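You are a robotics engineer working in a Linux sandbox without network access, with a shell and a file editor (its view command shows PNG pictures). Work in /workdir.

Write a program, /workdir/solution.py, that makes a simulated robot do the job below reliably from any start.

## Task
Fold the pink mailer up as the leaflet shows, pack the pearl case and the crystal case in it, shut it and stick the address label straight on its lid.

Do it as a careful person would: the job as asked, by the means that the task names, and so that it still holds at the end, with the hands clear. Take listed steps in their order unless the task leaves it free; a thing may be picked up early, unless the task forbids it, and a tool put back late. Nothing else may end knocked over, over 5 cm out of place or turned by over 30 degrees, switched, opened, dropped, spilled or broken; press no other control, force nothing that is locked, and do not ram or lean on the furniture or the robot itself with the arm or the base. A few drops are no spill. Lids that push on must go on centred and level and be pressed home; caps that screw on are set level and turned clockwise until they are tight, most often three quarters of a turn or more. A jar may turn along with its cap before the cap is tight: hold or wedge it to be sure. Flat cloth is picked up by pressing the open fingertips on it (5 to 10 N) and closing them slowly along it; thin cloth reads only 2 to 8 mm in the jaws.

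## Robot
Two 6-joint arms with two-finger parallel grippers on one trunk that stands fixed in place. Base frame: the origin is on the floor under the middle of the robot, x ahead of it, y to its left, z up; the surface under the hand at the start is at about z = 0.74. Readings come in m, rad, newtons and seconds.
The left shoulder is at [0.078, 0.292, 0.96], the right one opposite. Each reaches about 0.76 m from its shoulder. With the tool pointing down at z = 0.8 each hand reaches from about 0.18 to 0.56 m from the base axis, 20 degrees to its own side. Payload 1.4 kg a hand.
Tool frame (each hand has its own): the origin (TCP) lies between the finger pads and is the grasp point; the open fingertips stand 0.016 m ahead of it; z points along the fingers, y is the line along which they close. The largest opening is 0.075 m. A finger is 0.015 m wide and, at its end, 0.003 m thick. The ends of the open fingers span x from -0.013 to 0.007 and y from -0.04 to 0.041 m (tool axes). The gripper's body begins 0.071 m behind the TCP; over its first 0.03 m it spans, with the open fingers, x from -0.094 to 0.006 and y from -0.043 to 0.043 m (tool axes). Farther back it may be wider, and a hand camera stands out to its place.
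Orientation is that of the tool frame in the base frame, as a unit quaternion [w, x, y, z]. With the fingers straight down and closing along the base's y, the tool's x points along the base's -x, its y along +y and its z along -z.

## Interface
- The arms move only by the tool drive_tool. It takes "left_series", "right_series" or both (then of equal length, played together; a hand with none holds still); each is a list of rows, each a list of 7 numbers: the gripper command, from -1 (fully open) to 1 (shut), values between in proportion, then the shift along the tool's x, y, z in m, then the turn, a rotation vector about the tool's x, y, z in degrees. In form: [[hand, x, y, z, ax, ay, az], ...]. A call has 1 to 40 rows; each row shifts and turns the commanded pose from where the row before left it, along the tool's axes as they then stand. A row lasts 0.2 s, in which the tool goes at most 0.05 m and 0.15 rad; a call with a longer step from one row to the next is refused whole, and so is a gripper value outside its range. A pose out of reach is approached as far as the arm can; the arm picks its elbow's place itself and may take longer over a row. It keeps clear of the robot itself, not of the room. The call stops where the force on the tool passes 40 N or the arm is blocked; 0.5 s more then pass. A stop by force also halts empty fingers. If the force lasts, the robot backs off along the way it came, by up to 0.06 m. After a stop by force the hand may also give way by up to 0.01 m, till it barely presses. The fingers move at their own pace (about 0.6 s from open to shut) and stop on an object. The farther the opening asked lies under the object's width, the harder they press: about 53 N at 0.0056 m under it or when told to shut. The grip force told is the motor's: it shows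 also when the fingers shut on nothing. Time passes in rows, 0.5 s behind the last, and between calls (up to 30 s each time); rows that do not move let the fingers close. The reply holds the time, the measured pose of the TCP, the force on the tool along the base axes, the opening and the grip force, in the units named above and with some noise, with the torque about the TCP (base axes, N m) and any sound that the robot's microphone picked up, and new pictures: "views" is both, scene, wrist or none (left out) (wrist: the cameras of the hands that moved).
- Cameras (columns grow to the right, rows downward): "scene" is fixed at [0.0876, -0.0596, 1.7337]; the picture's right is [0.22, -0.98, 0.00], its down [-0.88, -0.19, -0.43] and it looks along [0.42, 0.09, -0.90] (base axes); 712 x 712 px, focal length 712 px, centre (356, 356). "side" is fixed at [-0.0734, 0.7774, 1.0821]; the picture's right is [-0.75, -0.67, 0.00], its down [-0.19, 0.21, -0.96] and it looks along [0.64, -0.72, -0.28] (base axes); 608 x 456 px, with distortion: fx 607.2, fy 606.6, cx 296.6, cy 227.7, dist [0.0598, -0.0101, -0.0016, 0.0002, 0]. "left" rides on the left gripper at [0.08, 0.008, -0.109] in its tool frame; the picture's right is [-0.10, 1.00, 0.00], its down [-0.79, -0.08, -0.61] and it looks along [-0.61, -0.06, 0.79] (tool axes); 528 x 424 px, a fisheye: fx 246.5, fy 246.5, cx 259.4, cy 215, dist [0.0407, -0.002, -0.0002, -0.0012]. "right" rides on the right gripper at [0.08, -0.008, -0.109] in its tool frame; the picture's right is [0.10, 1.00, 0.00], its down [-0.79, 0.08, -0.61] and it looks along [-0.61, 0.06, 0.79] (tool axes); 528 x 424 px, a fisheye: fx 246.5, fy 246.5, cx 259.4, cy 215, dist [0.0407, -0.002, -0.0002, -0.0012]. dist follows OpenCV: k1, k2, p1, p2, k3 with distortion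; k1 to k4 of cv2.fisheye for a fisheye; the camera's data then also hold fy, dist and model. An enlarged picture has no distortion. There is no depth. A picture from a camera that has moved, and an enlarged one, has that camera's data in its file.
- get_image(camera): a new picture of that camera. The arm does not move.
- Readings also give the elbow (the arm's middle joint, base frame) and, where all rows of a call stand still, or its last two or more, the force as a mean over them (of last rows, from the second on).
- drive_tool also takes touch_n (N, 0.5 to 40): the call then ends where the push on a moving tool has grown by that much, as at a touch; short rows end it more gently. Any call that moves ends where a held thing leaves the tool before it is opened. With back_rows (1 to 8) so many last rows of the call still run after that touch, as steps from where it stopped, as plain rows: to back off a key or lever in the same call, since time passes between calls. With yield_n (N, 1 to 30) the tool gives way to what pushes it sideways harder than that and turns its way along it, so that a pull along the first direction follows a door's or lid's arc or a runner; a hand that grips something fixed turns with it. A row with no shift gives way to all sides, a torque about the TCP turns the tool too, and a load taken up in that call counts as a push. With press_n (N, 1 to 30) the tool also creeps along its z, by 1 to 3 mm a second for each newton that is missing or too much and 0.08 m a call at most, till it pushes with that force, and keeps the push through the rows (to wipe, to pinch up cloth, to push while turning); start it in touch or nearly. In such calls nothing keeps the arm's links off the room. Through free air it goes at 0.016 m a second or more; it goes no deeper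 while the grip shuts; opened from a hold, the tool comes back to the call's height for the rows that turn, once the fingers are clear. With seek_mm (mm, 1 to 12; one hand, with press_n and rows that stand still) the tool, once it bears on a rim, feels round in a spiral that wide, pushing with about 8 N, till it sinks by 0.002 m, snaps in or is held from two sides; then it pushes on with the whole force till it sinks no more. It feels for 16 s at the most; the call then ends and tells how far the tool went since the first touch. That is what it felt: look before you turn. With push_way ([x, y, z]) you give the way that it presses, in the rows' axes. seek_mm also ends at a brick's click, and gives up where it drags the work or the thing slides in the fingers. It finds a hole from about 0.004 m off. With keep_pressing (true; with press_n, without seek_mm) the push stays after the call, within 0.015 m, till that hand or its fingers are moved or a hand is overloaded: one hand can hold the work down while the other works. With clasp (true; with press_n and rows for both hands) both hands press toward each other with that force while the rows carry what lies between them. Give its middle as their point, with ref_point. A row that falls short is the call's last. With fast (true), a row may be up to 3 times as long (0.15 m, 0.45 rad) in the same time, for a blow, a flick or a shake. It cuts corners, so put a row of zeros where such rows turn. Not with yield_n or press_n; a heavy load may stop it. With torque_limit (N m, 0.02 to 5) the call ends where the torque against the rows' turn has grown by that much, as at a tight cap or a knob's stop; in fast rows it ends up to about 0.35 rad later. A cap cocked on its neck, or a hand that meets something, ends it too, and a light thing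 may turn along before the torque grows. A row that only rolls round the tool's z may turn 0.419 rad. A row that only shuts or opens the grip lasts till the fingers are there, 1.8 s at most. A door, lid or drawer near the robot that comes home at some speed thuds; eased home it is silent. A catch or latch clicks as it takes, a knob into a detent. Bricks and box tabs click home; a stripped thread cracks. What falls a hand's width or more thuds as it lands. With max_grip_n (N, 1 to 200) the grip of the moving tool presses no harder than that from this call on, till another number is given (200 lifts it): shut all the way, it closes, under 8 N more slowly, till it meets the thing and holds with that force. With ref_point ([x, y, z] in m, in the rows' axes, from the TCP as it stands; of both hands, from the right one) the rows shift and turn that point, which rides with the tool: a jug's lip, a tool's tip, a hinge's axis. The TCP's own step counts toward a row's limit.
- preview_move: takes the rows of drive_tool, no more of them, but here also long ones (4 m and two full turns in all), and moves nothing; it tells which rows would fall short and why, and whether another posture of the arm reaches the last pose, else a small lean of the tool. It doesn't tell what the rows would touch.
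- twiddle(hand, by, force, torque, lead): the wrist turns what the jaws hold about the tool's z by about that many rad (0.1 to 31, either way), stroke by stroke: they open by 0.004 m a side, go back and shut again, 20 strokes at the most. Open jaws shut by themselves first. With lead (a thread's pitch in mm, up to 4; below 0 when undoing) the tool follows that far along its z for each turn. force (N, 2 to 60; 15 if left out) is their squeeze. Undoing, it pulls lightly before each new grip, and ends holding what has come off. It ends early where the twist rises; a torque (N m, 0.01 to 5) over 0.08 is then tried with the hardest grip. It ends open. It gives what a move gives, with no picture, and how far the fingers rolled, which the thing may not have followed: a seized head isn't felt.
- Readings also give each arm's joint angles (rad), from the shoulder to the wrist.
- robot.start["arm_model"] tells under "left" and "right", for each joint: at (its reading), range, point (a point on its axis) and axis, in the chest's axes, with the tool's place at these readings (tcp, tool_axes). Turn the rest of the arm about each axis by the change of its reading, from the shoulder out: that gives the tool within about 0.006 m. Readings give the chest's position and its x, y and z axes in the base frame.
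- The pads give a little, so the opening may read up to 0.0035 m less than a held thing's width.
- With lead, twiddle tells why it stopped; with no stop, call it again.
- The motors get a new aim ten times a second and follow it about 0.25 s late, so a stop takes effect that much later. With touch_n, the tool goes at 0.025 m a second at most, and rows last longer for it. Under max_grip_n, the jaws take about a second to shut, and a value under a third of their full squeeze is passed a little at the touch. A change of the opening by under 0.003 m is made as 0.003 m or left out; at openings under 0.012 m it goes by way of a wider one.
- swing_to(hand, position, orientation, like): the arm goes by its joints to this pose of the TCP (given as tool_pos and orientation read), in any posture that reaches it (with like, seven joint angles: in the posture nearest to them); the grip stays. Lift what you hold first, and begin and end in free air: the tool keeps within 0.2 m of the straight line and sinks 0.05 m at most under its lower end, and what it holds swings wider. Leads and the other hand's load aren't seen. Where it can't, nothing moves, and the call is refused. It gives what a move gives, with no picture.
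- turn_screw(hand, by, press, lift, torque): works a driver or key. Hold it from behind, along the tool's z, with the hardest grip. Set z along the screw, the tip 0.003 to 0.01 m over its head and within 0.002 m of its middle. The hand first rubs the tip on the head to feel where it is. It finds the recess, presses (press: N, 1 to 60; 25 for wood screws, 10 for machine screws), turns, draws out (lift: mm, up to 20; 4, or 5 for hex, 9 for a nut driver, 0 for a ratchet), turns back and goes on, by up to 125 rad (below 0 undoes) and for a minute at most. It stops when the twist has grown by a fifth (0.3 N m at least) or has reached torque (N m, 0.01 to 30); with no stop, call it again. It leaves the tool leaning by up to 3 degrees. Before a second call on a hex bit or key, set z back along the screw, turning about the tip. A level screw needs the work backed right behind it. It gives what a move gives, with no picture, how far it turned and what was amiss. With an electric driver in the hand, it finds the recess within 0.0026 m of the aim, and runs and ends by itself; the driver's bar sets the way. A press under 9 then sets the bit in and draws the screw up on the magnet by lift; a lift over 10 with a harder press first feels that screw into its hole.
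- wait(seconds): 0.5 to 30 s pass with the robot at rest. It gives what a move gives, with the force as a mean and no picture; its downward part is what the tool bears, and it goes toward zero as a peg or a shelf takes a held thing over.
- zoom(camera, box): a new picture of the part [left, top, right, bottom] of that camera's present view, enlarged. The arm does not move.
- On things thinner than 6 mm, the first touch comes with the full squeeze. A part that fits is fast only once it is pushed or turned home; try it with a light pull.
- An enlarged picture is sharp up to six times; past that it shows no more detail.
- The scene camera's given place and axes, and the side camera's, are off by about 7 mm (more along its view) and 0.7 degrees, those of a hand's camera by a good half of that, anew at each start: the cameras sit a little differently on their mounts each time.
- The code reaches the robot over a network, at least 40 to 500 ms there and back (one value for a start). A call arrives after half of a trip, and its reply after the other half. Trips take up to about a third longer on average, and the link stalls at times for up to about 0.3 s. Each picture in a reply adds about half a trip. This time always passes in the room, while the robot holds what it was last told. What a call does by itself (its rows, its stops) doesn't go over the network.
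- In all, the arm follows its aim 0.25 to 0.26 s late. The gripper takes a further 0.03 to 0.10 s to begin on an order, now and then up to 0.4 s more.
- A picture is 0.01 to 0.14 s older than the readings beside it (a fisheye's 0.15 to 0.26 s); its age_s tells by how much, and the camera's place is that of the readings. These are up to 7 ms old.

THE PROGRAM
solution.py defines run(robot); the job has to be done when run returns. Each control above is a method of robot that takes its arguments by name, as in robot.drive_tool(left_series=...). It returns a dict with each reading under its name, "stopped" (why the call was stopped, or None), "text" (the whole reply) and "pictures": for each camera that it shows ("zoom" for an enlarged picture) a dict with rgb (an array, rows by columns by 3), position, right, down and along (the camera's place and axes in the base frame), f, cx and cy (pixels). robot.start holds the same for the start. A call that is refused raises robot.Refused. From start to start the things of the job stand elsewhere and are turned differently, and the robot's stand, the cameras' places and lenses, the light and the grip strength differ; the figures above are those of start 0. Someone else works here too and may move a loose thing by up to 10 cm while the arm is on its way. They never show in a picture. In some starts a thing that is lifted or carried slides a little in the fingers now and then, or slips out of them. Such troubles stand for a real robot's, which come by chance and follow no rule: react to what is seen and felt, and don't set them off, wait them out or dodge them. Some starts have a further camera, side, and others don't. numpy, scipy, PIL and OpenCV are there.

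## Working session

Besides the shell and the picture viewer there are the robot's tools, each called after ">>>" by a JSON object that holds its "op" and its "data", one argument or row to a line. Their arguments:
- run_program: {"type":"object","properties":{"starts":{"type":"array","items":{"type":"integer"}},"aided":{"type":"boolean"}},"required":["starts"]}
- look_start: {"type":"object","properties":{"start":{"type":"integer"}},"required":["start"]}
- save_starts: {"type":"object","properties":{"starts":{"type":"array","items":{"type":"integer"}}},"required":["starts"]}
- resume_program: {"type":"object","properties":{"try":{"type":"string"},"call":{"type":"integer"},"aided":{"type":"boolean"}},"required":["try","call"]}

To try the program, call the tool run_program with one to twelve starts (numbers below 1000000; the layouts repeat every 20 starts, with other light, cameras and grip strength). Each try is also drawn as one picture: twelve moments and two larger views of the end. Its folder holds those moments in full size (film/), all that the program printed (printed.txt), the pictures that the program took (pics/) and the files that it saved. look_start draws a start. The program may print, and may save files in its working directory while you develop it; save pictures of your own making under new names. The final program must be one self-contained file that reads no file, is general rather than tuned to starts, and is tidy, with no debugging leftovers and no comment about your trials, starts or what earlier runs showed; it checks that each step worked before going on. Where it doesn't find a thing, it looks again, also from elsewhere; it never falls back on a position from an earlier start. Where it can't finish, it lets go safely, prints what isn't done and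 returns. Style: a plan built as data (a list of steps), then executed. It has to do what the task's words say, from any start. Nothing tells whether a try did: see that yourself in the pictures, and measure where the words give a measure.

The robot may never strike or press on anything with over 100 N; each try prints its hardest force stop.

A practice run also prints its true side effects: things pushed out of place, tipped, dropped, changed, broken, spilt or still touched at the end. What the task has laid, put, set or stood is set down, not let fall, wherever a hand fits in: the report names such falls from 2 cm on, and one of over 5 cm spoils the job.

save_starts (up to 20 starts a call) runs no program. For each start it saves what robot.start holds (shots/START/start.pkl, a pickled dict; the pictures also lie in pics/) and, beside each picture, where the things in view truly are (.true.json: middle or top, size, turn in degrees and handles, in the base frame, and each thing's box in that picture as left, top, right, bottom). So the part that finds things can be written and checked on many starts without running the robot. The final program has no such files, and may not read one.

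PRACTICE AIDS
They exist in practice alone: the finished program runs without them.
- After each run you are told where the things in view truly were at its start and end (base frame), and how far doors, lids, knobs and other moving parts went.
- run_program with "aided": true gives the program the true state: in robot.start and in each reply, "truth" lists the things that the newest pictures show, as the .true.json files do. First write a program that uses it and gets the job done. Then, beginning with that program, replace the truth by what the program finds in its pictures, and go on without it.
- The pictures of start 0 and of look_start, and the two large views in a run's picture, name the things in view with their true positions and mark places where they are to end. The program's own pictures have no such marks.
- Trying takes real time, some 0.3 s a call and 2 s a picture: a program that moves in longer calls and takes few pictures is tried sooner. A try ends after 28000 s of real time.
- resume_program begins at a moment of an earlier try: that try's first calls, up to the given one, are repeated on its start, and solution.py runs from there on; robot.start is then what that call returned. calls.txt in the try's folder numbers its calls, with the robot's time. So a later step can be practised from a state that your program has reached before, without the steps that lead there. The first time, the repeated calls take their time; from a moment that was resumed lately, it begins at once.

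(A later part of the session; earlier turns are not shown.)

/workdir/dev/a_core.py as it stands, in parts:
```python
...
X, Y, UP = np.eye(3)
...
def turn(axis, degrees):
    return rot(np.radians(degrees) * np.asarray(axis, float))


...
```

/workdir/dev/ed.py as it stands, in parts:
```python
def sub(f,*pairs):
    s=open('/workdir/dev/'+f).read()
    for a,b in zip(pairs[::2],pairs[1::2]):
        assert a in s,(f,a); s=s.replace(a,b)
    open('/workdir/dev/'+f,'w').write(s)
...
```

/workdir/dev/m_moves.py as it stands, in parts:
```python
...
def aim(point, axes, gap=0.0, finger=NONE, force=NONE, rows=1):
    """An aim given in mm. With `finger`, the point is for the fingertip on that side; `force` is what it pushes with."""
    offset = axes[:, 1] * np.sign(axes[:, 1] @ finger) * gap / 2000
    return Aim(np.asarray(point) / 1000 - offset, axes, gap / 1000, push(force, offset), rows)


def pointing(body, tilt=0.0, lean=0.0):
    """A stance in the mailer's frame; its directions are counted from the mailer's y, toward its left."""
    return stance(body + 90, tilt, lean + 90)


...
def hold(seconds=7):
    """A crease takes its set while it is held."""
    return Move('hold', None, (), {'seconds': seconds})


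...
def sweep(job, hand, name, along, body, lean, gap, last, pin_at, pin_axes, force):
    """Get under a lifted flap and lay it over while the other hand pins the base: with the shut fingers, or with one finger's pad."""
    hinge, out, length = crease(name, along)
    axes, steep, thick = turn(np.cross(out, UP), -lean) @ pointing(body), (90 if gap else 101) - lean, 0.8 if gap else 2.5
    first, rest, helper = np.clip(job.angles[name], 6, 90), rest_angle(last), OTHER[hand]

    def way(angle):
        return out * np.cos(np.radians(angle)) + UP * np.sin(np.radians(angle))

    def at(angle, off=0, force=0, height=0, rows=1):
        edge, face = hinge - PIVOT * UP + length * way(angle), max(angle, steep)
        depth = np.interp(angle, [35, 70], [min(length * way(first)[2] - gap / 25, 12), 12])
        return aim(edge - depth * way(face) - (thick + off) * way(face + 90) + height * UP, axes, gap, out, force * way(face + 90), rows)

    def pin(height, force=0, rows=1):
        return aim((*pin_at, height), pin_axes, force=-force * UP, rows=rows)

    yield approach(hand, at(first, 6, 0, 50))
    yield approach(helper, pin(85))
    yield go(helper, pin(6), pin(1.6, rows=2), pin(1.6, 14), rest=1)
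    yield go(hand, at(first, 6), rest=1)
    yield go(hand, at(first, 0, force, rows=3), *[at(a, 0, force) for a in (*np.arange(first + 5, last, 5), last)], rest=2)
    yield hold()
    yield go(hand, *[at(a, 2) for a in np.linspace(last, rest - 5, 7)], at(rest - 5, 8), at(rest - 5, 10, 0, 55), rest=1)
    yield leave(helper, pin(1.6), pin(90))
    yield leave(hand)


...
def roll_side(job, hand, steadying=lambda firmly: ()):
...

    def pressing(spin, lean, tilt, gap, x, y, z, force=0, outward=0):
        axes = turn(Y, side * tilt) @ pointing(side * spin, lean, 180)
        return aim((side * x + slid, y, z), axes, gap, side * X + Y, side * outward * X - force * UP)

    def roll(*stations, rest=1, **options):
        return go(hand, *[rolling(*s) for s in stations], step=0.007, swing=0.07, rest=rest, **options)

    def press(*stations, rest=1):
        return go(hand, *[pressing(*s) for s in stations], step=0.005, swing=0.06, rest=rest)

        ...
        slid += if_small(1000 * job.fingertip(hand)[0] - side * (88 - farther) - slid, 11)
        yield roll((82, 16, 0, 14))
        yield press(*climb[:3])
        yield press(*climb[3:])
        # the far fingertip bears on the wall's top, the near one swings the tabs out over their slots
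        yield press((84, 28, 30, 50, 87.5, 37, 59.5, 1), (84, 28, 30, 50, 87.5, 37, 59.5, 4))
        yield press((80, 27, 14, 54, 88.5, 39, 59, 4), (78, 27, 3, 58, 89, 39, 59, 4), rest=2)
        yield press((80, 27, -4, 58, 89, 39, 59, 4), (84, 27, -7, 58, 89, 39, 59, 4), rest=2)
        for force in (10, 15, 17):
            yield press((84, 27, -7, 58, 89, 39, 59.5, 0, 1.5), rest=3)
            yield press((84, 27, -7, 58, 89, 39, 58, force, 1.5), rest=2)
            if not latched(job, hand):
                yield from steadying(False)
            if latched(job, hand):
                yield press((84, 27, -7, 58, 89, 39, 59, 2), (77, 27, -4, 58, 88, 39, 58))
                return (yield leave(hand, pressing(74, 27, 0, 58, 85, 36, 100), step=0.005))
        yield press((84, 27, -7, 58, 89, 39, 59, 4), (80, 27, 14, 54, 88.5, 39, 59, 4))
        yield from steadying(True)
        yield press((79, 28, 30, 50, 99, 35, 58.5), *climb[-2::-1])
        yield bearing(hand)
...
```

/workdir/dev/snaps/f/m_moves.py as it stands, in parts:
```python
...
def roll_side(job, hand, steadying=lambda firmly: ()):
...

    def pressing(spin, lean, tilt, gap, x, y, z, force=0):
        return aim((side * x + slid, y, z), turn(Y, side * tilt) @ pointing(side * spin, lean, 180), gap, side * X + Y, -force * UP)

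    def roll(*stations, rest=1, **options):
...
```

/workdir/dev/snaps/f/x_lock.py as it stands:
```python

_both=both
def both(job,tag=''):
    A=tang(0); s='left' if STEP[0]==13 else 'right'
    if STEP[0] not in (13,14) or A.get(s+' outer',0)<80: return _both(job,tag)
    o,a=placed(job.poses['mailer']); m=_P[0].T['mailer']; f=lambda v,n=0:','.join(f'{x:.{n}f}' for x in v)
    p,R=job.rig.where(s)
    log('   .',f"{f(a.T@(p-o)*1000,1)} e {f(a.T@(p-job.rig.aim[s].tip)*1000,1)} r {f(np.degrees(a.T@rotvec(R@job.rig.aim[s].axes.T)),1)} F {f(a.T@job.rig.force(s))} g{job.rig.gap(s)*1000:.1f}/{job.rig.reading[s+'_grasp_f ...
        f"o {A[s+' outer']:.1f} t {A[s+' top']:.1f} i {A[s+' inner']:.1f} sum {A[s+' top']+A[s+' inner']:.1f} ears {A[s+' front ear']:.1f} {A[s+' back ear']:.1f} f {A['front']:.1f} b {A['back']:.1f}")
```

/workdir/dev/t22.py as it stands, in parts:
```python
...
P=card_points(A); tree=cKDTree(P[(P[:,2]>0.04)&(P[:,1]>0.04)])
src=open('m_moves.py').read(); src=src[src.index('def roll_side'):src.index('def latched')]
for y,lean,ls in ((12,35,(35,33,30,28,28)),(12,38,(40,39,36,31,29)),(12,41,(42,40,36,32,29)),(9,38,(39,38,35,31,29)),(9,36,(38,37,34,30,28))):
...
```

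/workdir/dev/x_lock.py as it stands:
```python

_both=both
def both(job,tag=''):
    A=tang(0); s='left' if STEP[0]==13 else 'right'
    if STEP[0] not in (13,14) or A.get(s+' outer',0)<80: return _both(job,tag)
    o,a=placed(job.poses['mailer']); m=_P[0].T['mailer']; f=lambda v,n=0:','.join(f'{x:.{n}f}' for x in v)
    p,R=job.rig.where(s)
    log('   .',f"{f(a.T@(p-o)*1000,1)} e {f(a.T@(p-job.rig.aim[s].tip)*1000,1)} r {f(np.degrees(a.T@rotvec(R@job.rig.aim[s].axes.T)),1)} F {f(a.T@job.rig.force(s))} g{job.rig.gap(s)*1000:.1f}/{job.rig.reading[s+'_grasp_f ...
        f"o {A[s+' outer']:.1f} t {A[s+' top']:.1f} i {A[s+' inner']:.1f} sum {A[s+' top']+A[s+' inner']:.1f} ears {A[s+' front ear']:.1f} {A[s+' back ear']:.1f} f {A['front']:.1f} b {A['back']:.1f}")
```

```bash
cd /workdir/dev; awk '/=== step 14/{f=1} f{print} /TROUBLE/{if(f) exit}' /workdir/runs/101_start58/log.txt | cut -c1-200 | head -70; echo; awk '/=== step 14/{f=1} f{print} /=== step 15/{if(f) exit}' /workdir/runs/101_start50/log.txt | cut -c1-200 | head -50
```

```text
[495] === step 14 lock the right side wall cpu 76
[497]   gL -1.3,-0.1,0.0 q0.77
[498]     . l L -77,-3,52 e -3,-3,-6 F 0.4,1.0,10.5 g40  | box -0,2,1 0 t0 f=88 lbe=90 lfe=90 li=98 lo=90 lt=82
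[500]   gR -0.2,-0.2,0.0 q0.83
[501]     . r L -77,-3,52 e -3,-3,-6 F 1.6,2.2,10.2 g40 | R 87,-2,23 e 1,-2,1 F 0.6,-0.8,0.4 g44  | box -0,2,1 0 t0 rbe=105 rfe=107
[502]     . r L -77,-3,52 e -2,-3,-6 F 0.0,1.2,10.1 g40 | R 116,-2,70 e 0,-2,-0 F 0.1,0.7,-0.7 g44  | box -0,2,1 0 t0 rbe=96 rfe=99
[505]   gR 0.2,-1.3,0.0 q0.83
[506]     . r L -77,-4,52 e -2,-4,-6 F 0.4,0.7,10.1 g40 | R 210,12,7 e 0,-0,-0 F 0.2,0.2,1.7 g0  | box -1,2,1 0 t0 
[507]    . 101.7,13.3,53.4 e 1.0,1.3,1.1 r 0.4,0.3,0.3 F 1,-0,2 g68.8/0 box -1.4,0.9,1.0 0.2 o 90.6 t 9.3 i 38.1 sum 47.4 ears 98.8 95.8 f 87.9 b 90.3
[508]    . 81.3,17.3,51.6 e -0.2,5.3,5.2 r 1.6,0.5,-0.1 F 2,0,2 g43.8/0 box -1.4,0.9,1.0 0.2 o 90.7 t 28.3 i 55.8 sum 84.1 ears 98.8 96.4 f 87.9 b 90.3
[509]    . 77.4,19.2,36.1 e -1.6,7.2,6.1 r 2.1,1.0,-0.1 F 1,-1,2 g34.0/1 box -1.4,1.9,1.0 0.2 o 90.6 t 59.1 i 69.9 sum 129.0 ears 98.8 97.1 f 87.9 b 90.3
[510]    . 80.4,17.9,30.1 e -1.2,5.9,3.0 r 1.3,0.8,-0.6 F 1,1,1 g24.2/1 box -2.4,0.9,1.0 0.2 o 88.3 t 67.6 i 83.6 sum 151.2 ears 92.5 93.7 f 87.9 b 90.3
[511]    . 84.1,15.7,15.4 e -4.9,3.7,1.4 r 0.8,1.1,0.2 F -0,1,1 g16.8/0 box -2.4,0.9,1.0 0.2 o 89.2 t 67.9 i 102.4 sum 170.3 ears 89.6 89.4 f 87.9 b 90.3
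[512]    . 87.0,15.4,14.9 e -2.0,3.4,0.9 r 0.8,0.4,-0.1 F 1,-1,2 g7.4/19 box -2.4,0.9,1.0 -0.8 o 90.0 t 71.1 i 109.1 sum 180.2 ears 89.5 89.5 f 87.9 b 90.3
[514]    . 86.2,14.3,15.4 e -1.9,2.3,-0.6 r 0.4,0.8,-0.1 F -1,0,-0 g14.4/1 box -2.4,0.9,1.0 -0.8 o 89.5 t 67.2 i 106.5 sum 173.7 ears 89.5 89.5 f 87.9 b 90.3
[515]    . 83.4,12.0,44.3 e 0.6,-1.4,-2.4 r -0.3,0.1,-0.5 F 0,1,0 g30.2/1 box -2.4,-0.1,2.0 -0.8 o 89.3 t 56.7 i 100.1 sum 156.8 ears 89.4 89.4 f 87.9 b 90.3
[516]    . 80.7,12.5,50.1 e -0.9,-0.8,-0.8 r -0.2,0.3,-0.7 F 1,-2,2 g48.6/1 box -3.4,-0.0,1.0 -0.8 o 87.8 t 58.8 i 94.0 sum 152.8 ears 89.4 89.3 f 87.9 b 90.3
[517]    . 77.2,12.6,48.9 e -1.2,-2.5,-1.8 r -0.8,0.7,-1.1 F 1,-3,10 g48.8/2 box -3.4,1.0,1.0 0.2 o 88.0 t 68.3 i 85.4 sum 153.7 ears 89.4 89.3 f 87.9 b 90.3
[518]    . 78.5,13.4,43.8 e -2.8,-0.3,-2.6 r -0.1,1.0,0.5 F 0,0,5 g58.0/1 box -3.4,1.0,1.0 0.2 o 89.0 t 72.4 i 96.1 sum 168.5 ears 89.4 89.4 f 87.9 b 90.3
[519]    . 78.5,13.8,42.5 e -8.1,0.5,-3.1 r 0.2,2.8,-0.6 F -2,1,3 g58.0/1 box -3.4,1.0,1.0 0.2 o 89.4 t 73.8 i 100.4 sum 174.2 ears 89.4 89.4 f 87.9 b 90.3
[520]    . 78.5,11.9,38.7 e -8.1,-1.4,-5.9 r -0.1,2.7,0.1 F -4,-2,13 g58.2/2 box -3.4,1.0,1.0 0.2 o 89.4 t 73.9 i 100.3 sum 174.2 ears 89.4 89.4 f 87.9 b 90.3
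[521]    . 80.2,9.6,35.8 e -6.4,-3.7,-8.8 r -0.3,1.9,-0.1 F -4,-3,21 g58.4/2 box -3.4,1.0,1.0 0.2 o 89.4 t 73.9 i 100.3 sum 174.2 ears 89.4 89.4 f 87.9 b 90.3
[522]    . 81.2,8.1,33.3 e -5.4,-5.2,-11.4 r -0.8,2.0,0.0 F -4,-3,24 g58.6/4 box -3.4,1.0,1.0 0.2 o 89.4 t 73.9 i 100.3 sum 174.2 ears 89.4 89.4 f 87.9 b 90.3
[523]    . 75.2,15.4,46.9 e -4.9,0.1,-1.5 r 0.2,1.1,1.1 F -2,0,4 g54.2/1 box -3.4,1.0,1.0 0.2 o 87.6 t 71.5 i 79.7 sum 151.2 ears 89.4 89.3 f 87.9 b 90.3
[524]    . 83.7,17.4,45.1 e -1.1,5.4,3.1 r 1.5,0.1,-0.1 F 0,1,1 g12.6/2 box -3.4,1.0,1.0 0.2 o 90.4 t 63.5 i 99.2 sum 162.7 ears 90.9 90.7 f 87.9 b 90.3
[525]    . 84.2,14.6,14.9 e -3.8,2.6,0.9 r 0.3,1.0,0.1 F -1,1,-1 g17.6/0 box -3.4,1.0,1.0 0.2 o 89.3 t 66.1 i 104.4 sum 170.5 ears 89.6 89.4 f 87.9 b 90.3
[526]    . 85.0,13.3,14.2 e -3.0,1.3,0.2 r 0.4,0.6,0.2 F -0,-0,0 g7.6/10 box -4.4,-0.0,1.0 0.2 o 89.9 t 71.6 i 108.6 sum 180.2 ears 89.5 89.5 f 87.9 b 90.3
[528]    . 86.2,13.1,15.8 e -2.0,1.1,-0.2 r 0.4,0.6,-0.0 F -2,-0,-2 g13.6/1 box -4.4,-0.0,2.0 0.2 o 89.7 t 68.9 i 107.2 sum 176.1 ears 89.5 89.5 f 87.9 b 90.3
[529]    . 83.3,13.1,46.1 e 0.3,-0.3,-0.6 r -0.1,0.3,-0.5 F -1,1,0 g30.4/1 box -4.4,-0.0,2.0 0.2 o 88.2 t 57.4 i 99.2 sum 156.6 ears 89.3 89.4 f 87.9 b 90.3
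[530]    . 79.9,13.1,50.4 e -1.9,-0.2,-0.5 r -0.2,0.7,-0.4 F -1,-0,1 g48.4/0 box -4.4,-0.0,1.0 0.2 o 87.6 t 58.7 i 93.3 sum 152.0 ears 89.2 89.3 f 87.9 b 90.3
[531]    . 77.2,12.7,49.0 e -1.4,-2.4,-1.7 r -0.7,1.6,-1.2 F -0,-3,10 g48.8/2 box -4.4,-0.0,1.0 0.2 o 87.8 t 69.3 i 83.9 sum 153.2 ears 89.2 89.3 f 87.9 b 90.3
[532]    . 78.8,13.3,43.5 e -2.7,-0.5,-3.0 r -0.2,1.0,0.5 F 0,-1,4 g58.0/1 box -4.4,-0.0,1.0 0.2 o 89.1 t 73.9 i 96.0 sum 169.9 ears 89.4 89.4 f 87.9 b 90.3
[533]    . 76.6,13.1,41.0 e -10.1,-0.2,-4.7 r 0.0,3.2,-0.5 F -3,-1,4 g58.0/1 box -4.4,-0.0,1.0 0.2 o 89.2 t 75.7 i 97.1 sum 172.8 ears 89.4 89.4 f 87.9 b 90.3
[534]    . 77.2,11.3,38.3 e -9.5,-2.0,-6.4 r -0.4,3.0,-0.5 F -5,-4,16 g58.2/2 box -4.4,-0.0,1.0 0.2 o 89.2 t 75.7 i 97.0 sum 172.7 ears 89.4 89.4 f 87.9 b 90.3
[535]    . 79.2,8.7,35.4 e -7.5,-4.6,-9.2 r -0.5,2.8,-0.4 F -5,-5,23 g58.4/3 box -4.4,-0.0,1.0 0.2 o 89.2 t 75.7 i 97.0 sum 172.7 ears 89.4 89.4 f 87.9 b 90.3
[536]    . 80.7,6.7,31.3 e -6.1,-6.6,-13.3 r -1.1,2.5,-0.5 F -5,-5,25 g58.6/3 box -4.4,-0.0,1.0 0.2 o 89.2 t 75.7 i 97.0 sum 172.7 ears 89.4 89.4 f 87.9 b 90.3
[537]    . 74.1,16.3,46.5 e -6.1,1.0,-1.9 r 0.1,1.2,1.0 F -3,0,4 g54.2/1 box -4.4,-0.0,1.0 0.2 o 87.6 t 73.3 i 77.6 sum 150.9 ears 89.4 89.3 f 87.9 b 90.3
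[538]    . 84.2,16.6,44.8 e -0.7,4.6,2.8 r 1.3,0.4,-0.2 F -0,1,1 g14.4/1 box -4.4,-0.0,1.0 0.2 o 88.9 t 63.8 i 95.0 sum 158.8 ears 89.8 89.8 f 87.9 b 90.3
[539]    . 84.6,13.9,15.1 e -3.6,1.9,1.1 r 0.2,1.4,0.3 F -0,-1,2 g15.6/0 box -4.4,-0.0,1.0 0.2 o 89.5 t 68.6 i 104.9 sum 173.5 ears 89.5 89.4 f 87.9 b 90.3
[540]    . 85.6,13.5,14.1 e -2.6,1.5,0.1 r 0.3,0.9,0.3 F -1,2,-0 g7.2/37 box -4.4,-0.0,1.0 0.2 o 89.8 t 72.1 i 108.2 sum 180.3 ears 89.5 89.5 f 87.9 b 90.3
[542]    . 82.6,12.4,15.5 e -2.7,0.4,-0.5 r 0.2,0.8,0.3 F -0,0,-1 g14.2/0 box -4.4,-0.0,1.0 0.2 o 89.4 t 68.8 i 104.4 sum 173.2 ears 89.5 89.4 f 87.9 b 90.3
[543]    . 81.6,11.9,45.6 e 1.5,-1.5,-1.1 r -0.1,-0.1,-0.3 F -1,1,-0 g30.0/1 box -4.5,-1.0,2.0 0.2 o 88.8 t 60.1 i 97.5 sum 157.6 ears 89.4 89.4 f 87.9 b 90.3
[544]    . 78.2,12.1,50.2 e -0.7,-1.2,-0.7 r -0.3,0.2,-0.5 F -1,1,1 g51.2/1 box -5.5,-1.0,1.0 0.2 o 87.5 t 59.9 i 91.1 sum 151.0 ears 89.2 89.3 f 87.9 b 90.3
[545]    . 75.5,11.4,48.7 e -0.2,-3.6,-2.0 r -1.1,1.2,-1.0 F -0,0,8 g51.4/2 box -5.4,0.0,1.0 0.2 o 87.8 t 69.6 i 84.0 sum 153.6 ears 89.2 89.3 f 87.9 b 90.3
[546]    . 76.3,12.7,43.7 e -2.3,-1.1,-2.8 r -0.3,0.6,0.2 F -0,1,3 g57.6/1 box -5.4,0.0,1.0 0.2 o 89.0 t 75.6 i 93.0 sum 168.6 ears 89.4 89.4 f 87.9 b 90.3
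[547]    . 75.7,12.8,41.1 e -8.2,-0.5,-4.5 r 0.2,2.8,-0.6 F -3,1,4 g57.6/0 box -5.4,0.0,1.0 0.2 o 89.3 t 75.5 i 97.4 sum 172.9 ears 89.4 89.4 f 87.9 b 90.3
[548]    . 76.3,10.9,38.4 e -7.6,-2.4,-6.2 r -0.1,2.7,-0.4 F -3,-3,14 g58.0/2 box -5.4,0.0,1.0 0.2 o 89.3 t 75.5 i 97.4 sum 172.9 ears 89.4 89.4 f 87.9 b 90.3
[549]    . 78.3,8.9,35.6 e -5.6,-4.4,-9.1 r -0.3,2.2,-0.5 F -5,-5,22 g58.0/3 box -5.4,0.0,1.0 0.2 o 89.3 t 75.5 i 97.4 sum 172.9 ears 89.4 89.4 f 87.9 b 90.3
[550]    . 79.3,6.5,31.5 e -4.6,-6.8,-13.1 r -1.0,1.8,-0.7 F -5,-3,25 g58.4/4 box -5.4,0.0,1.0 0.2 o 89.3 t 75.5 i 97.4 sum 172.9 ears 89.4 89.4 f 87.9 b 90.3
[551]    . 72.9,15.1,46.5 e -4.4,-0.2,-1.9 r 0.2,0.8,1.1 F -2,0,5 g53.8/1 box -5.4,0.0,1.0 0.2 o 87.7 t 73.2 i 78.2 sum 151.4 ears 89.4 89.3 f 87.9 b 90.3
[552]    . 81.6,16.8,44.9 e -0.5,4.8,2.9 r 1.6,-0.1,-0.0 F -0,-1,2 g14.0/1 box -5.4,0.0,1.0 0.2 o 90.4 t 63.4 i 94.9 sum 158.3 ears 90.0 90.3 f 87.9 b 90.3
[553]     . r L -78,-6,51 e -4,-6,-7 F 0.7,0.1,9.5 g40 | R 88,12,99 e -0,-0,-2 F 0.0,0.6,-0.6 g44  | box -5,0,1 0 t0 rbe=89 rfe=90 ri=64 ro=52 rt=44
[557]   look 398,-33,-88 d-3,4,0 e-3,-1,0.0 q0.76 lt=90/83 li=90/97 rfe=99/88 ro=54 rt=35 ri=71
[557]   TROUBLE the right wall has not clicked home

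[499] === step 14 lock the right side wall cpu 67
[499]   room [  0.361  -0.021 -90.623] -> [  0.39   0.   -78.  ] rating 14
[501]   gL -2.3,-0.6,0.0 q0.85
[502]     . l L -43,-53,25 e -1,-1,0 F -0.6,0.8,1.0 g32  | box -1,4,1 -0 t0 f=88 lbe=90 lfe=90 li=97 lo=90 lt=82 rbe=92
[503]     . l L -43,-54,25 e -1,-2,-0 F -0.0,0.4,-0.6 g2  | box -2,1,1 1 t0 
[504]     . l L -44,-54,24 e -2,-2,-1 F -0.2,0.6,7.9 g2  | box -2,0,1 1 t0 f=89
[505]     . l L -52,-34,24 e -1,-3,-1 F 1.3,-0.3,6.9 g2  | box -19,28,1 12 t0 
[506]     . l L -43,-53,95 e -1,-1,0 F -0.8,-0.3,-2.1 g24  | box 1,-1,1 -1 t0 
[511]   look 385,-4,-79 d-5,-4,-1 e-4,-3,0.4 q0.81 lt=90/82 li=90/97
[513]   gL -2.6,2.0,0.0 q0.76
[514]     . l L -76,-2,53 e -1,-2,-5 F 0.8,2.2,9.5 g40  | box -2,4,2 1 t0 
[516]   gR -1.4,1.5,0.0 q0.81
[517]     . r L -76,-2,53 e -1,-2,-5 F 0.9,0.5,9.5 g40 | R 86,1,22 e -0,1,0 F 0.1,0.3,0.1 g44  | box -2,4,1 1 t0 rbe=109 rfe=109
[518]     . r L -76,-2,53 e -1,-2,-5 F 1.3,0.0,9.7 g40 | R 115,-2,67 e -1,-2,-3 F 0.1,1.5,-0.6 g44  | box -2,4,1 1 t0 rbe=92 rfe=95
[521]   gR 2.0,-1.5,0.0 q0.84
[522]     . r L -76,-3,53 e -1,-3,-5 F 0.6,0.5,9.4 g40 | R 210,12,7 e -0,-0,-0 F 0.0,0.6,0.9 g0  | box -2,4,1 1 t0 
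[523]    . 100.1,13.1,55.5 e -0.7,1.1,3.2 r 0.3,0.2,0.2 F 0,1,2 g72.1/0 box -1.7,4.3,1.0 0.6 o 87.6 t 8.1 i 38.0 sum 46.1 ears 95.2 92.0 f 90.0 b 90.3
[524]    . 79.3,16.4,53.1 e -2.2,4.4,6.7 r 1.7,0.6,0.1 F 2,-1,3 g44.2/0 box -1.7,4.3,1.0 0.6 o 90.5 t 17.8 i 56.7 sum 74.5 ears 95.2 92.0 f 90.0 b 90.3
[525]    . 75.1,16.6,34.9 e -3.9,4.6,4.9 r 1.4,1.3,0.2 F -0,0,0 g34.4/0 box -1.7,4.3,1.0 0.6 o 89.8 t 18.1 i 109.4 sum 127.5 ears 95.2 92.0 f 90.0 b 90.3
[526]    . 76.9,15.9,31.1 e -4.7,3.9,4.0 r 1.3,1.1,0.2 F -0,-0,1 g24.8/1 box -4.8,4.0,1.0 -0.4 o 88.9 t 15.3 i 130.9 sum 146.2 ears 89.4 89.4 f 90.0 b 90.3
[527]    . 79.5,18.9,20.3 e -9.5,6.9,6.3 r 1.8,2.4,0.4 F -1,-1,3 g15.5/2 box -4.8,4.0,1.0 -0.4 o 90.5 t 34.6 i 131.4 sum 166.0 ears 90.1 90.1 f 90.0 b 90.3
[528]    . 82.7,18.8,19.2 e -6.3,6.8,5.2 r 1.8,1.6,0.5 F -3,2,-0 g7.6/14 box -4.8,4.0,1.0 -0.4 o 90.5 t 54.1 i 124.5 sum 178.6 ears 90.0 90.0 f 90.0 b 90.3
[530]    . 79.7,14.1,17.7 e -4.2,2.1,1.7 r 0.6,1.2,0.3 F -1,-0,0 g14.4/0 box -5.0,3.0,1.0 -0.4 o 90.2 t 49.2 i 122.4 sum 171.6 ears 89.7 89.7 f 90.0 b 90.3
[531]    . 78.1,13.7,47.0 e -0.6,0.3,0.3 r 0.4,0.2,-0.8 F -1,-1,1 g29.9/1 box -5.0,3.0,1.0 -0.4 o 87.7 t 39.2 i 109.8 sum 149.0 ears 89.3 89.3 f 90.0 b 90.3
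[532]    . 73.9,13.3,52.6 e -3.6,-0.1,1.7 r 0.1,0.6,-0.1 F -1,0,0 g51.0/0 box -6.0,3.2,1.0 -0.4 o 85.8 t 38.7 i 100.9 sum 139.6 ears 89.2 89.2 f 90.0 b 90.3
[533]    . 71.8,12.2,48.8 e -2.5,-2.8,-1.9 r -0.2,0.5,-0.0 F -0,0,5 g51.0/1 box -6.0,3.2,1.0 -0.4 o 87.6 t 46.6 i 103.7 sum 150.3 ears 89.3 89.3 f 90.0 b 90.3
[534]    . 72.8,12.2,44.3 e -4.5,-1.5,-2.1 r -0.1,1.1,0.2 F -1,1,4 g58.3/1 box -6.0,3.2,1.0 -0.4 o 89.4 t 49.5 i 115.4 sum 164.9 ears 89.4 89.4 f 90.0 b 90.3
[535]    . 75.3,12.7,42.1 e -7.2,-0.6,-3.5 r -0.0,2.2,-0.2 F -1,-1,5 g58.2/0 box -6.0,3.2,1.0 -0.4 o 90.5 t 57.5 i 122.0 sum 179.5 ears 90.0 90.0 f 90.0 b 90.3
[536]   !! ['heard: click, click']
[536]    . 75.1,10.1,37.6 e -7.4,-3.2,-7.0 r -0.5,2.1,0.1 F -3,-0,11 g58.5/2 box -5.0,3.0,1.0 -0.4 o 89.6 t 83.5 i 96.9 sum 180.4 ears 89.5 89.5 f 90.0 b 90.3
[537]    . 76.9,13.5,44.2 e -0.4,-0.4,-0.6 r -0.0,-0.0,0.0 F -1,0,-1 g58.1/0 box -5.0,3.0,1.0 -0.4 o 89.5 t 82.2 i 97.0 sum 179.2 ears 89.5 89.5 f 90.0 b 90.3
[538]    . 71.5,10.5,86.7 e -0.4,-0.6,-0.7 r -0.1,-0.4,-0.1 F -0,-0,-1 g58.1/0 box -5.0,3.0,1.0 -0.4 o 89.5 t 82.2 i 97.0 sum 179.2 ears 89.5 89.5 f 90.0 b 90.3
[540]    . 248.3,-35.4,189.8 e 0.3,-0.4,-0.2 r 0.2,-0.2,0.2 F 0,-1,-1 g75.0/0 box -6.0,3.2,1.0 -0.4 o 89.5 t 82.2 i 97.0 sum 179.2 ears 89.5 89.5 f 90.1 b 90.2
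[545]   look 383,1,-79 d-2,4,-0 e-4,-2,0.2 q0.78 b=90 lt=90/83 li=90/97 rfe=90 ro=90 rt=90/82 ri=90/97
[545] === step 15 pack the crystal case cpu 77
```

```bash
cd /workdir/dev; grep -n "PANELS" -A22 e_card.py | head -70; cat y_dev.py | head -150
```

```text
29:PANELS = cut_panels()
30-PIVOT = 0.8     # height of the creases' axes over the table, mm
31-
32-
33-def fold(angles):
34-    """Turn and shift (mm) that take each panel from the flat blank to its place at these crease angles."""
35-    moves = {'base': (np.eye(3), np.zeros(3))}
36:    for name, (parent, crease, way, _) in list(PANELS.items())[1:]:
37-        spin, point = turn(np.cross([*way, 0], UP), angles.get(name, 0.0)), np.array([*crease, PIVOT])
38-        axes, shift = moves[parent]
39-        moves[name] = (axes @ spin, axes @ (point - spin @ point) + shift)
40-    return moves
41-
42-
43-def on_panel(name, point, angles):
44-    """Where a point of the flat blank (mm) lies when it is folded."""
45-    axes, shift = fold(angles)[name]
46-    return axes @ point + shift
47-
48-
49-def cover_panels(step=9.0):
50-    """Points all over each panel of the flat blank (mm)."""
51-    covers = {}
52:    for name, (_, _, _, outline) in PANELS.items():
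53-        outline = np.array(outline, np.float32)
54-        lines = [np.linspace(a, b, int((b - a) / step) + 2) for a, b in zip(outline.min(0), outline.max(0))]
55-        points = [p for p in np.stack(np.meshgrid(*lines), -1).reshape(-1, 2) if cv2.pointPolygonTest(outline, p.tolist(), True) > -0.1]
56-        covers[name] = np.array([(*p, PIVOT) for p in points + list(outline)])
57-    return covers
58-
59-
60-COVERS = cover_panels()
61-
62-
63-def card_points(angles, outline=False):
64-    """Points on the folded card, or only its panels' corners, in the mailer's frame (m)."""
65:    parts = {name: COVERS[name][-len(PANELS[name][3]):] if outline else COVERS[name] for name in PANELS}
66-    return np.vstack([parts[name] @ axes.T + shift for name, (axes, shift) in fold(angles).items()]) / 1000

# ================================================================ dev harness
import pickle, os, traceback, sys, base64, zlib, time
np.set_printoptions(precision=4,suppress=True,linewidth=220)
_LOG=[None]; _P=[None]; DRY=globals().get('DRY'); VERB=[1]
def log(*a):
    if _LOG[0] is None: _LOG[0]=open('log.txt','a')
    print(f'[{_P[0].n if _P[0] else 0}]',*a,file=_LOG[0],flush=True)
def pname(n): return n.replace('pink mailer ','').replace(' wall top',' top').replace(' wall','').replace('lid wing','wing').replace(' flap','').replace('pink ','')
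class Proxy:
    def __init__(s,r,n=0): s.r=r; s.n=n; s.start=r.start; s.Refused=r.Refused; s.T={}; s.seen={}; s.eat(r.start)
    def eat(s,rep):
        for t in rep.get('truth',[]): s.T[pname(t['name'])]=t; s.seen[pname(t['name'])]=s.n
    def __getattr__(s,k):
        f=getattr(s.r,k)
        def g(**kw):
            s.n+=1; rep=f(**kw); s.eat(rep)
            extra=[l for l in rep['text'].split('\n') if l and not l.startswith(('left_','right_','time','chest','left joints','right joints','stops so far'))]
            if k=='drive_tool' and (extra or rep['stopped']): log('  !!',str(extra)[:200])
            return rep
        return g
def short(n): return ''.join(w[0] for w in n.split()) if n!='tuck' else 'tk'
def tpose(n): t=_P[0].T[n]; return np.array([*t['centre'][:2],t['yaw']],float)
def tang(since): return {n:t['now'] for n,t in _P[0].T.items() if 'now' in t and _P[0].seen[n]>=since}
def fa(A): return ' '.join(f'{short(n)}={a:.0f}' for n,a in sorted(A.items()) if abs(a)>1.5)
def both(job,tag=''):
    if 'mailer' not in job.poses: return
    o,a=placed(job.poses['mailer']); m=_P[0].T.get('mailer'); out=[]; f=lambda v,n=0:','.join(f'{x:.{n}f}' for x in v)
    for h in [h for h in job.busy if job.busy[h]]:
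        p,R=job.rig.where(h); out.append(f"{h[0].upper()} {f(a.T@(p-o)*1000)} e {f(a.T@(p-job.rig.aim[h].tip)*1000)} F {f(a.T@job.rig.force(h),1)} g{job.rig.gap(h)*1000:.0f}")
    ap=apart(job.rig.arms,{h:job.rig.aim[h][:3] for h in HANDS})
    log('    .',tag,' | '.join(out),f'apart {ap*1000:.0f}' if ap<0.03 else '','|',m and f"box {f(a.T@(np.array(m['centre'])-o)*1000)} {wrap(m['yaw']-job.poses['mailer'][2]):.0f} t{m['tilt']}",fa({n:a for n,a in tang(_P[0].n-1).items() if abs(a-SHOWN.get(n,0))>1.5 and not SHOWN.update({n:a})}))
_go=Job.go; SHOWN={}
def go_(s,h,aims,**k):
    try: _go(s,h,aims,**k)
    finally: both(s,h[0])
Job.go=go_
_see=Rig.see
def see_(s,name,*a,**k):
    v=_see(s,name,*a,**k)
    if v: v.call=_P[0].n; v.name=name
    return v
Rig.see=see_
def meta(v): return {k:x for k,x in v.__dict__.items() if k in('position','axes','focal','centre','model','dist','size','call','name')}
def record(kind,job,views,**more):
    A=tang(min([v.call for v in views]+[_P[0].n]))
    pickle.dump(dict(kind=kind,views=[meta(v) for v in views],pose=job.poses['mailer'],angles=dict(job.angles),tangles=A,truth={n:t for n,t in _P[0].T.items() if 'now' not in t},busy=list(job.busy),step=STEP[0],**more),open('looks.pkl','ab')); return A
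def terr(n,p,per=360):
    n={'label':'address label'}.get(n,n)
    if n not in _P[0].T or p is None: return '?'
    e=p-tpose(n); return f'{e[0]*1000:.0f},{e[1]*1000:.0f},{wrap(e[2],per):.1f}'
def log_look(s,views,bent,pose,A,q):
    T=record('look',s,views,bent=bent); d=pose-s.poses['mailer']
    log('  look',f'{pose[0]*1000:.0f},{pose[1]*1000:.0f},{pose[2]:.0f} d{d[0]*1000:.0f},{d[1]*1000:.0f},{d[2]:.0f} e{terr("mailer",pose)} q{q:.2f}',' '.join(f"{short(n)}={A[n]:.0f}"+(f"/{T[n]:.0f}" if abs(A[n]-T.get(n,A[n]))>2.5 else '') for n in A if n in bent or abs(A[n]-T.get(n,A[n]))>4 or abs(A[n]-s.angles[n])>6))
def log_glance(s,h,name,view,shift,q):
    record('glance',s,[view],name=name,at=s.poses[name],tip=s.rig.aim[h].tip)
    log('  g'+h[0].upper(),','.join(f'{x:.1f}' for x in placed(s.poses[name])[1].T@shift*1000),f'q{q:.2f}')
def log_locate(s,views,name,pose,q):
    record('locate',s,views,name=name); log('  at',name[:5],f'n{len(views)} e{terr(name,pose,360 if name=="label" else 180)} q{q:.2f}')
def log_case(s,views,name,fit):
    record('case',s,views,name=name,at=fit[0]); o,a=placed(s.poses['mailer']); p=a.T@(placed(fit[0])[0]-o)*1000
    log('  in',name[:5],f'{p[0]:.0f},{p[1]:.0f},{wrap(fit[0][2]-s.poses["mailer"][2],180):.1f} e{terr(name,fit[0],180)} q{fit[1]:.2f}')
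def log_way(h,room,best):
    if room.min()<min(0.002,room[0]-0.002,room[-1]-0.002): log('  note way',h[0],f'{room.min()*1000:.0f} at {room.argmin()}/{len(room)} ends {room[0]*1000:.0f} {room[-1]*1000:.0f} b{best}')
def dump(job,i):
    r=job.rig.robot; job.rig.robot=None
    d=job.__dict__|{'pinch':job.pinch and tuple(job.pinch),'busy':{h:tuple(a) for h,a in job.busy.items()},'room':job.room and {k:(tuple(v) if k=='feeder' else (v*1000).clip(-120,120).round().astype(np.int8)) for k,v in job.room.__dict__.items()},'rig':job.rig.__dict__|{'barred':0,'arms':{h:a.__dict__ for h,a in job.rig.arms.items()},'aim':{h:tuple(a) for h,a in job.rig.aim.items()},'lenses':{k:{a:b for a,b in v.__dict__.items() if a!='colours'}|{'rgb':None} for k,v in job.rig.lenses.items()}}}
    pickle.dump((d,i,r.n,r.T),open(f'ck_{i:02d}.pkl','wb')); job.rig.robot=r
def make(cls,d): o=cls.__new__(cls); o.__dict__.update(d); return o
def restore(d,robot):
    job=make(Job,d);  job.kept=d.get('kept','left' if d['busy'] else None); job.pinch=job.pinch and Pinch(*job.pinch); job.rig=make(Rig,d['rig']|{'barred':{h:[] for h in HANDS}}); job.rig.arms={h:make(Arm,{'shoulder':a['foot']}|a) for h,a in d['rig']['arms'].items()}; job.rig.robot=robot
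    job.rig.aim={h:Aim(*a) for h,a in job.rig.aim.items()}; job.busy={h:Aim(*a) for h,a in job.busy.items()}; job.rig.lenses={k:make(View,v) for k,v in job.rig.lenses.items()}
    job.room=d['room'] and make(Room,{k:(Block(*v) if k=='feeder' else v/1000.) for k,v in d['room'].items()}); return job
STEP=[0]
def run(robot):
    first=0
    if RESUME:
        d,first,n,T=pickle.loads(zlib.decompress(base64.b64decode(RESUME))); _P[0]=robot=Proxy(robot,n); robot.seen=dict.fromkeys(T,0)|robot.seen; robot.T=T|robot.T; job=restore(d,robot)
    else:
        _P[0]=robot=Proxy(robot); job=Job(robot)
    try:
        for i,(name,fn,*args) in enumerate(PLAN):
            if i<first: continue
            if i>=STOP: break
            STEP[0]=i; log('=== step',i,name,f'cpu {time.process_time():.0f}'); ok=not attempt(job,fn,*args)
            if not ok: log('GIVEN UP'); attempt(job,let_go); return
            dump(job,i+1)
        log('END OK')
    except Exception:
        t=traceback.format_exc().split('\n'); log('Traceback',' < '.join(l.strip()[18:].split(', ',1)[-1] for l in t[::-1] if l.startswith('  File'))[:190],t[-2])
```

```bash
cd /workdir/dev; sed -n 1,30p e_card.py; cat ed.py
```

```text
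# ---------------------------------------------------------------- the mailer as hinged panels

def cut_panels():
    """Each panel's parent, a point on its crease, the way it runs from there when flat, and its outline (mm)."""
    def band(half, near, far):
        return [(-half, near), (half, near), (half, far), (-half, far)]

    def both(half):
        return [tuple(p) for p in mirrored(half) * 1000]

    panels = {'base': (None, (0, 0), (0, 0), band(92, -52.4, 52.4)),
              'front': ('base', (0, -52.4), (0, -1), both(NOTCH + [(89.4, -106.3), (89.4, -52.4)])),
              'back': ('base', (0, 52.4), (0, 1), band(89.4, 52.4, 106.4)),
              'lid': ('back', (0, 106.4), (0, 1), band(82.4, 106.4, 207.3)),
              'tuck': ('lid', (0, 207.3), (0, 1), both(TUCK))}
    parts = [('front ear', 'front', 89.4, [(x, -y) for x, y in EAR]), ('back ear', 'back', 89.4, EAR),
             ('wing', 'lid', 82.4, WING), ('outer', 'base', 92, [(92, -53), (146.6, -53), (146.6, 53), (92, 53)]),
             ('top', 'outer', 146.6, [(146.6, -49.7), (152.4, -49.7), (152.4, 49.7), (146.6, 49.7)]),
             ('inner', 'top', 152.4, [(152.4, -49.7), (204.7, -46.6), (204.7, 46.6), (152.4, 49.7)])]
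    for side, way in (('left', -1), ('right', 1)):
        for name, parent, crease, outline in parts:
            panels[f'{side} {name}'] = (parent if parent in panels else f'{side} {parent}', (way * crease, 0), (way, 0),
                                        [(way * x, y) for x, y in outline])
    return panels


PANELS = cut_panels()
PIVOT = 0.8     # height of the creases' axes over the table, mm
def sub(f,*pairs):
    s=open('/workdir/dev/'+f).read()
    for a,b in zip(pairs[::2],pairs[1::2]):
        assert a in s,(f,a); s=s.replace(a,b)
    open('/workdir/dev/'+f,'w').write(s)
def cut(f,a,b,new):
    """replace from the start of a up to (not including) b; b=None: to the end"""
    s=open('/workdir/dev/'+f).read(); i=s.index(a); j=s.index(b,i+1) if b else len(s); open('/workdir/dev/'+f,'w').write(s[:i]+new+s[j:])
```

```bash
cd /workdir/dev; python3 - <<'E'
import sys; sys.path.insert(0,'/workdir/dev')
from ed import *
sub('m_moves.py',
"""    def pressing(spin, lean, tilt, gap, x, y, z, force=0, outward=0):
        axes = turn(Y, side * tilt) @ pointing(side * spin, lean, 180)
        return aim((side * x + slid, y, z), axes, gap, side * X + Y, side * outward * X - force * UP)
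""","""    def pressing(spin, lean, tilt, gap, x, y, z, force=0):
        return aim((side * x + slid, y, z), turn(Y, side * tilt) @ pointing(side * spin, lean, 180), gap, side * X + Y, -force * UP)
""",
"""        for force in (10, 15, 17):
            yield press((84, 27, -7, 58, 89, 39, 59.5, 0, 1.5), rest=3)
            yield press((84, 27, -7, 58, 89, 39, 58, force, 1.5), rest=2)
""","""        for force in (10, 15, 18):
            yield press((84, 27, -7, 58, 89, 39, 58, force), rest=2)
""",
"""        yield hold()
        slid +=""","""        if farther:
            yield roll((85, 14, 0, 12), (85, 38, 0, 12))
            yield roll((86, 38, 0, 0), rest=4, max_grip_n=30)
        yield hold()
        slid +=""")
E
./bld -r 101_start58 14 -s 15 x_lock.py
```

```text
resume: try 101_start58 call 495
built 159491
```

>>> {"op": "resume_program", "data": {
  "try": "101_start58",
  "call": 495,
  "aided": true
}}

```text
start 58: the program ran to its end; ended at 1411 s after 103 calls; force stops 0; side effects: none; picture: runs/104_start58/film.png
truly, at the start (base frame, m): pink mailer middle [0.31, -0.054, 0.741], turned -102.0 degrees; pearl case middle [0.466, 0.116, 0.748], turned -131.0 degrees; pink mailer inside top [0.314, -0.055, 0.742], turned -102.0 degrees; crystal case middle [0.332, 0.282, 0.748], turned 11.0 degrees; address label middle [0.497, -0.24, 0.815], turned -108.0 degrees; pink mailer right back ear middle [0.363, -0.18, 0.741], turned to 0.0 degrees (shut 90.0, open 0.0); pink mailer right outer wall middle [0.285, -0.171, 0.741], turned to -0.0 degrees (shut 90.0, open 0.0); pink mailer right wall top middle [0.279, -0.201, 0.741], turned to 0.0 degrees (shut 90.0, open 0.0); pink mailer right inner wall middle [0.273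, -0.23, 0.741], turned to 0.0 degrees (shut 90.0, open 0.0); pink mailer right lid wing middle [0.444, -0.187, 0.741], turned to 0.0 degrees (shut 90.0, open 0.0); pink mailer back wall middle [0.388, -0.071, 0.741], turned to -0.0 degrees (shut 90.0, open 0.0); pink mailer right front ear middle [0.211, -0.148, 0.741], turned to -0.0 degrees (shut 90.0, open 0.0); pink mailer lid middle [0.464, -0.087, 0.741], turned to -0.0 degrees (shut 90.0, open 0.0); label feeder middle [0.538, -0.253, 0.777], turned -108.0 degrees; pink mailer left inner wall middle [0.347, 0.121, 0.741], turned to 0.0 degrees (shut 90.0, open 0.0); pink mailer left wall top middle [0.341, 0.092, 0.741], turned to 0.0 degrees (shut 90.0, open 0.0)
truly, at the end (base frame, m): pink mailer middle [0.402, -0.025, 0.741], turned -86.0 degrees; pearl case middle [0.477, 0.276, 0.748], turned 177.0 degrees; pink mailer inside top [0.406, -0.025, 0.742], turned -86.0 degrees; crystal case middle [0.332, 0.282, 0.748], turned 11.0 degrees; address label middle [0.497, -0.24, 0.815], turned -108.0 degrees; pink mailer right lid wing middle [0.464, -0.123, 0.848], turned to 0.0 degrees (shut 90.0, open 0.0); pink mailer left lid wing middle [0.449, 0.081, 0.848], turned to -1.1 degrees (shut 90.0, open 0.0); label feeder middle [0.538, -0.253, 0.777], turned -108.0 degrees; pink mailer right wall top middle [0.409, -0.114, 0.796], turned to 82.8 degrees (shut 90.0, open 0.0); pink mailer left wall top middle [0.395, 0.064, 0.796], turned to 82.4 degrees (shut 90.0, open 0.0); pink mailer right outer wall middle [0.41, -0.117, 0.769], turned to 89.5 degrees (shut 90.0, open 0.0); pink mailer left front ear middle [0.366, 0.062, 0.767], turned to 89.5 degrees (shut 90.0, open 0.0); pink mailer right inner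 wall middle [0.409, -0.111, 0.77], turned to 96.4 degrees (shut 90.0, open 0.0); pink mailer left outer wall middle [0.395, 0.067, 0.769], turned to 89.5 degrees (shut 90.0, open 0.0); pink mailer left inner wall middle [0.396, 0.061, 0.77], turned to 96.7 degrees (shut 90.0, open 0.0); pink mailer right back ear middle [0.439, -0.112, 0.767], turned to 89.5 degrees (shut 90.0, open 0.0)
truly, parts that move: pink mailer right back ear turns from 90 (shut) to 0 (open) degrees: 0 at the start, 0 to 106.6 on the way, 89.5 at the end; pink mailer right outer wall turns from 90 (shut) to 0 (open) degrees: -0 at the start, -0 to 90.6 on the way, 89.5 at the end; pink mailer right wall top turns from 90 (shut) to 0 (open) degrees: 0 at the start, -0.7 to 84.1 on the way, 82.8 at the end; pink mailer right inner wall turns from 90 (shut) to 0 (open) degrees: 0 at the start, 0 to 122.7 on the way, 96.4 at the end; pink mailer right lid wing turns from 90 (shut) to 0 (open) degrees: 0 at the start, 0 to 0.1 on the way, 0 at the end; pink mailer back wall turns from 90 (shut) to 0 (open) degrees: -0 at the start, -0 to 91.7 on the way, 89.4 at the end; pink mailer right front ear turns from 90 (shut) to 0 (open) degrees: -0 at the start, -0 to 113.6 on the way, 89.5 at the end; pink mailer lid turns from 90 (shut) to 0 (open) degrees: -0 at the start, -1.3 to -0 on the way, -1 at the end
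```

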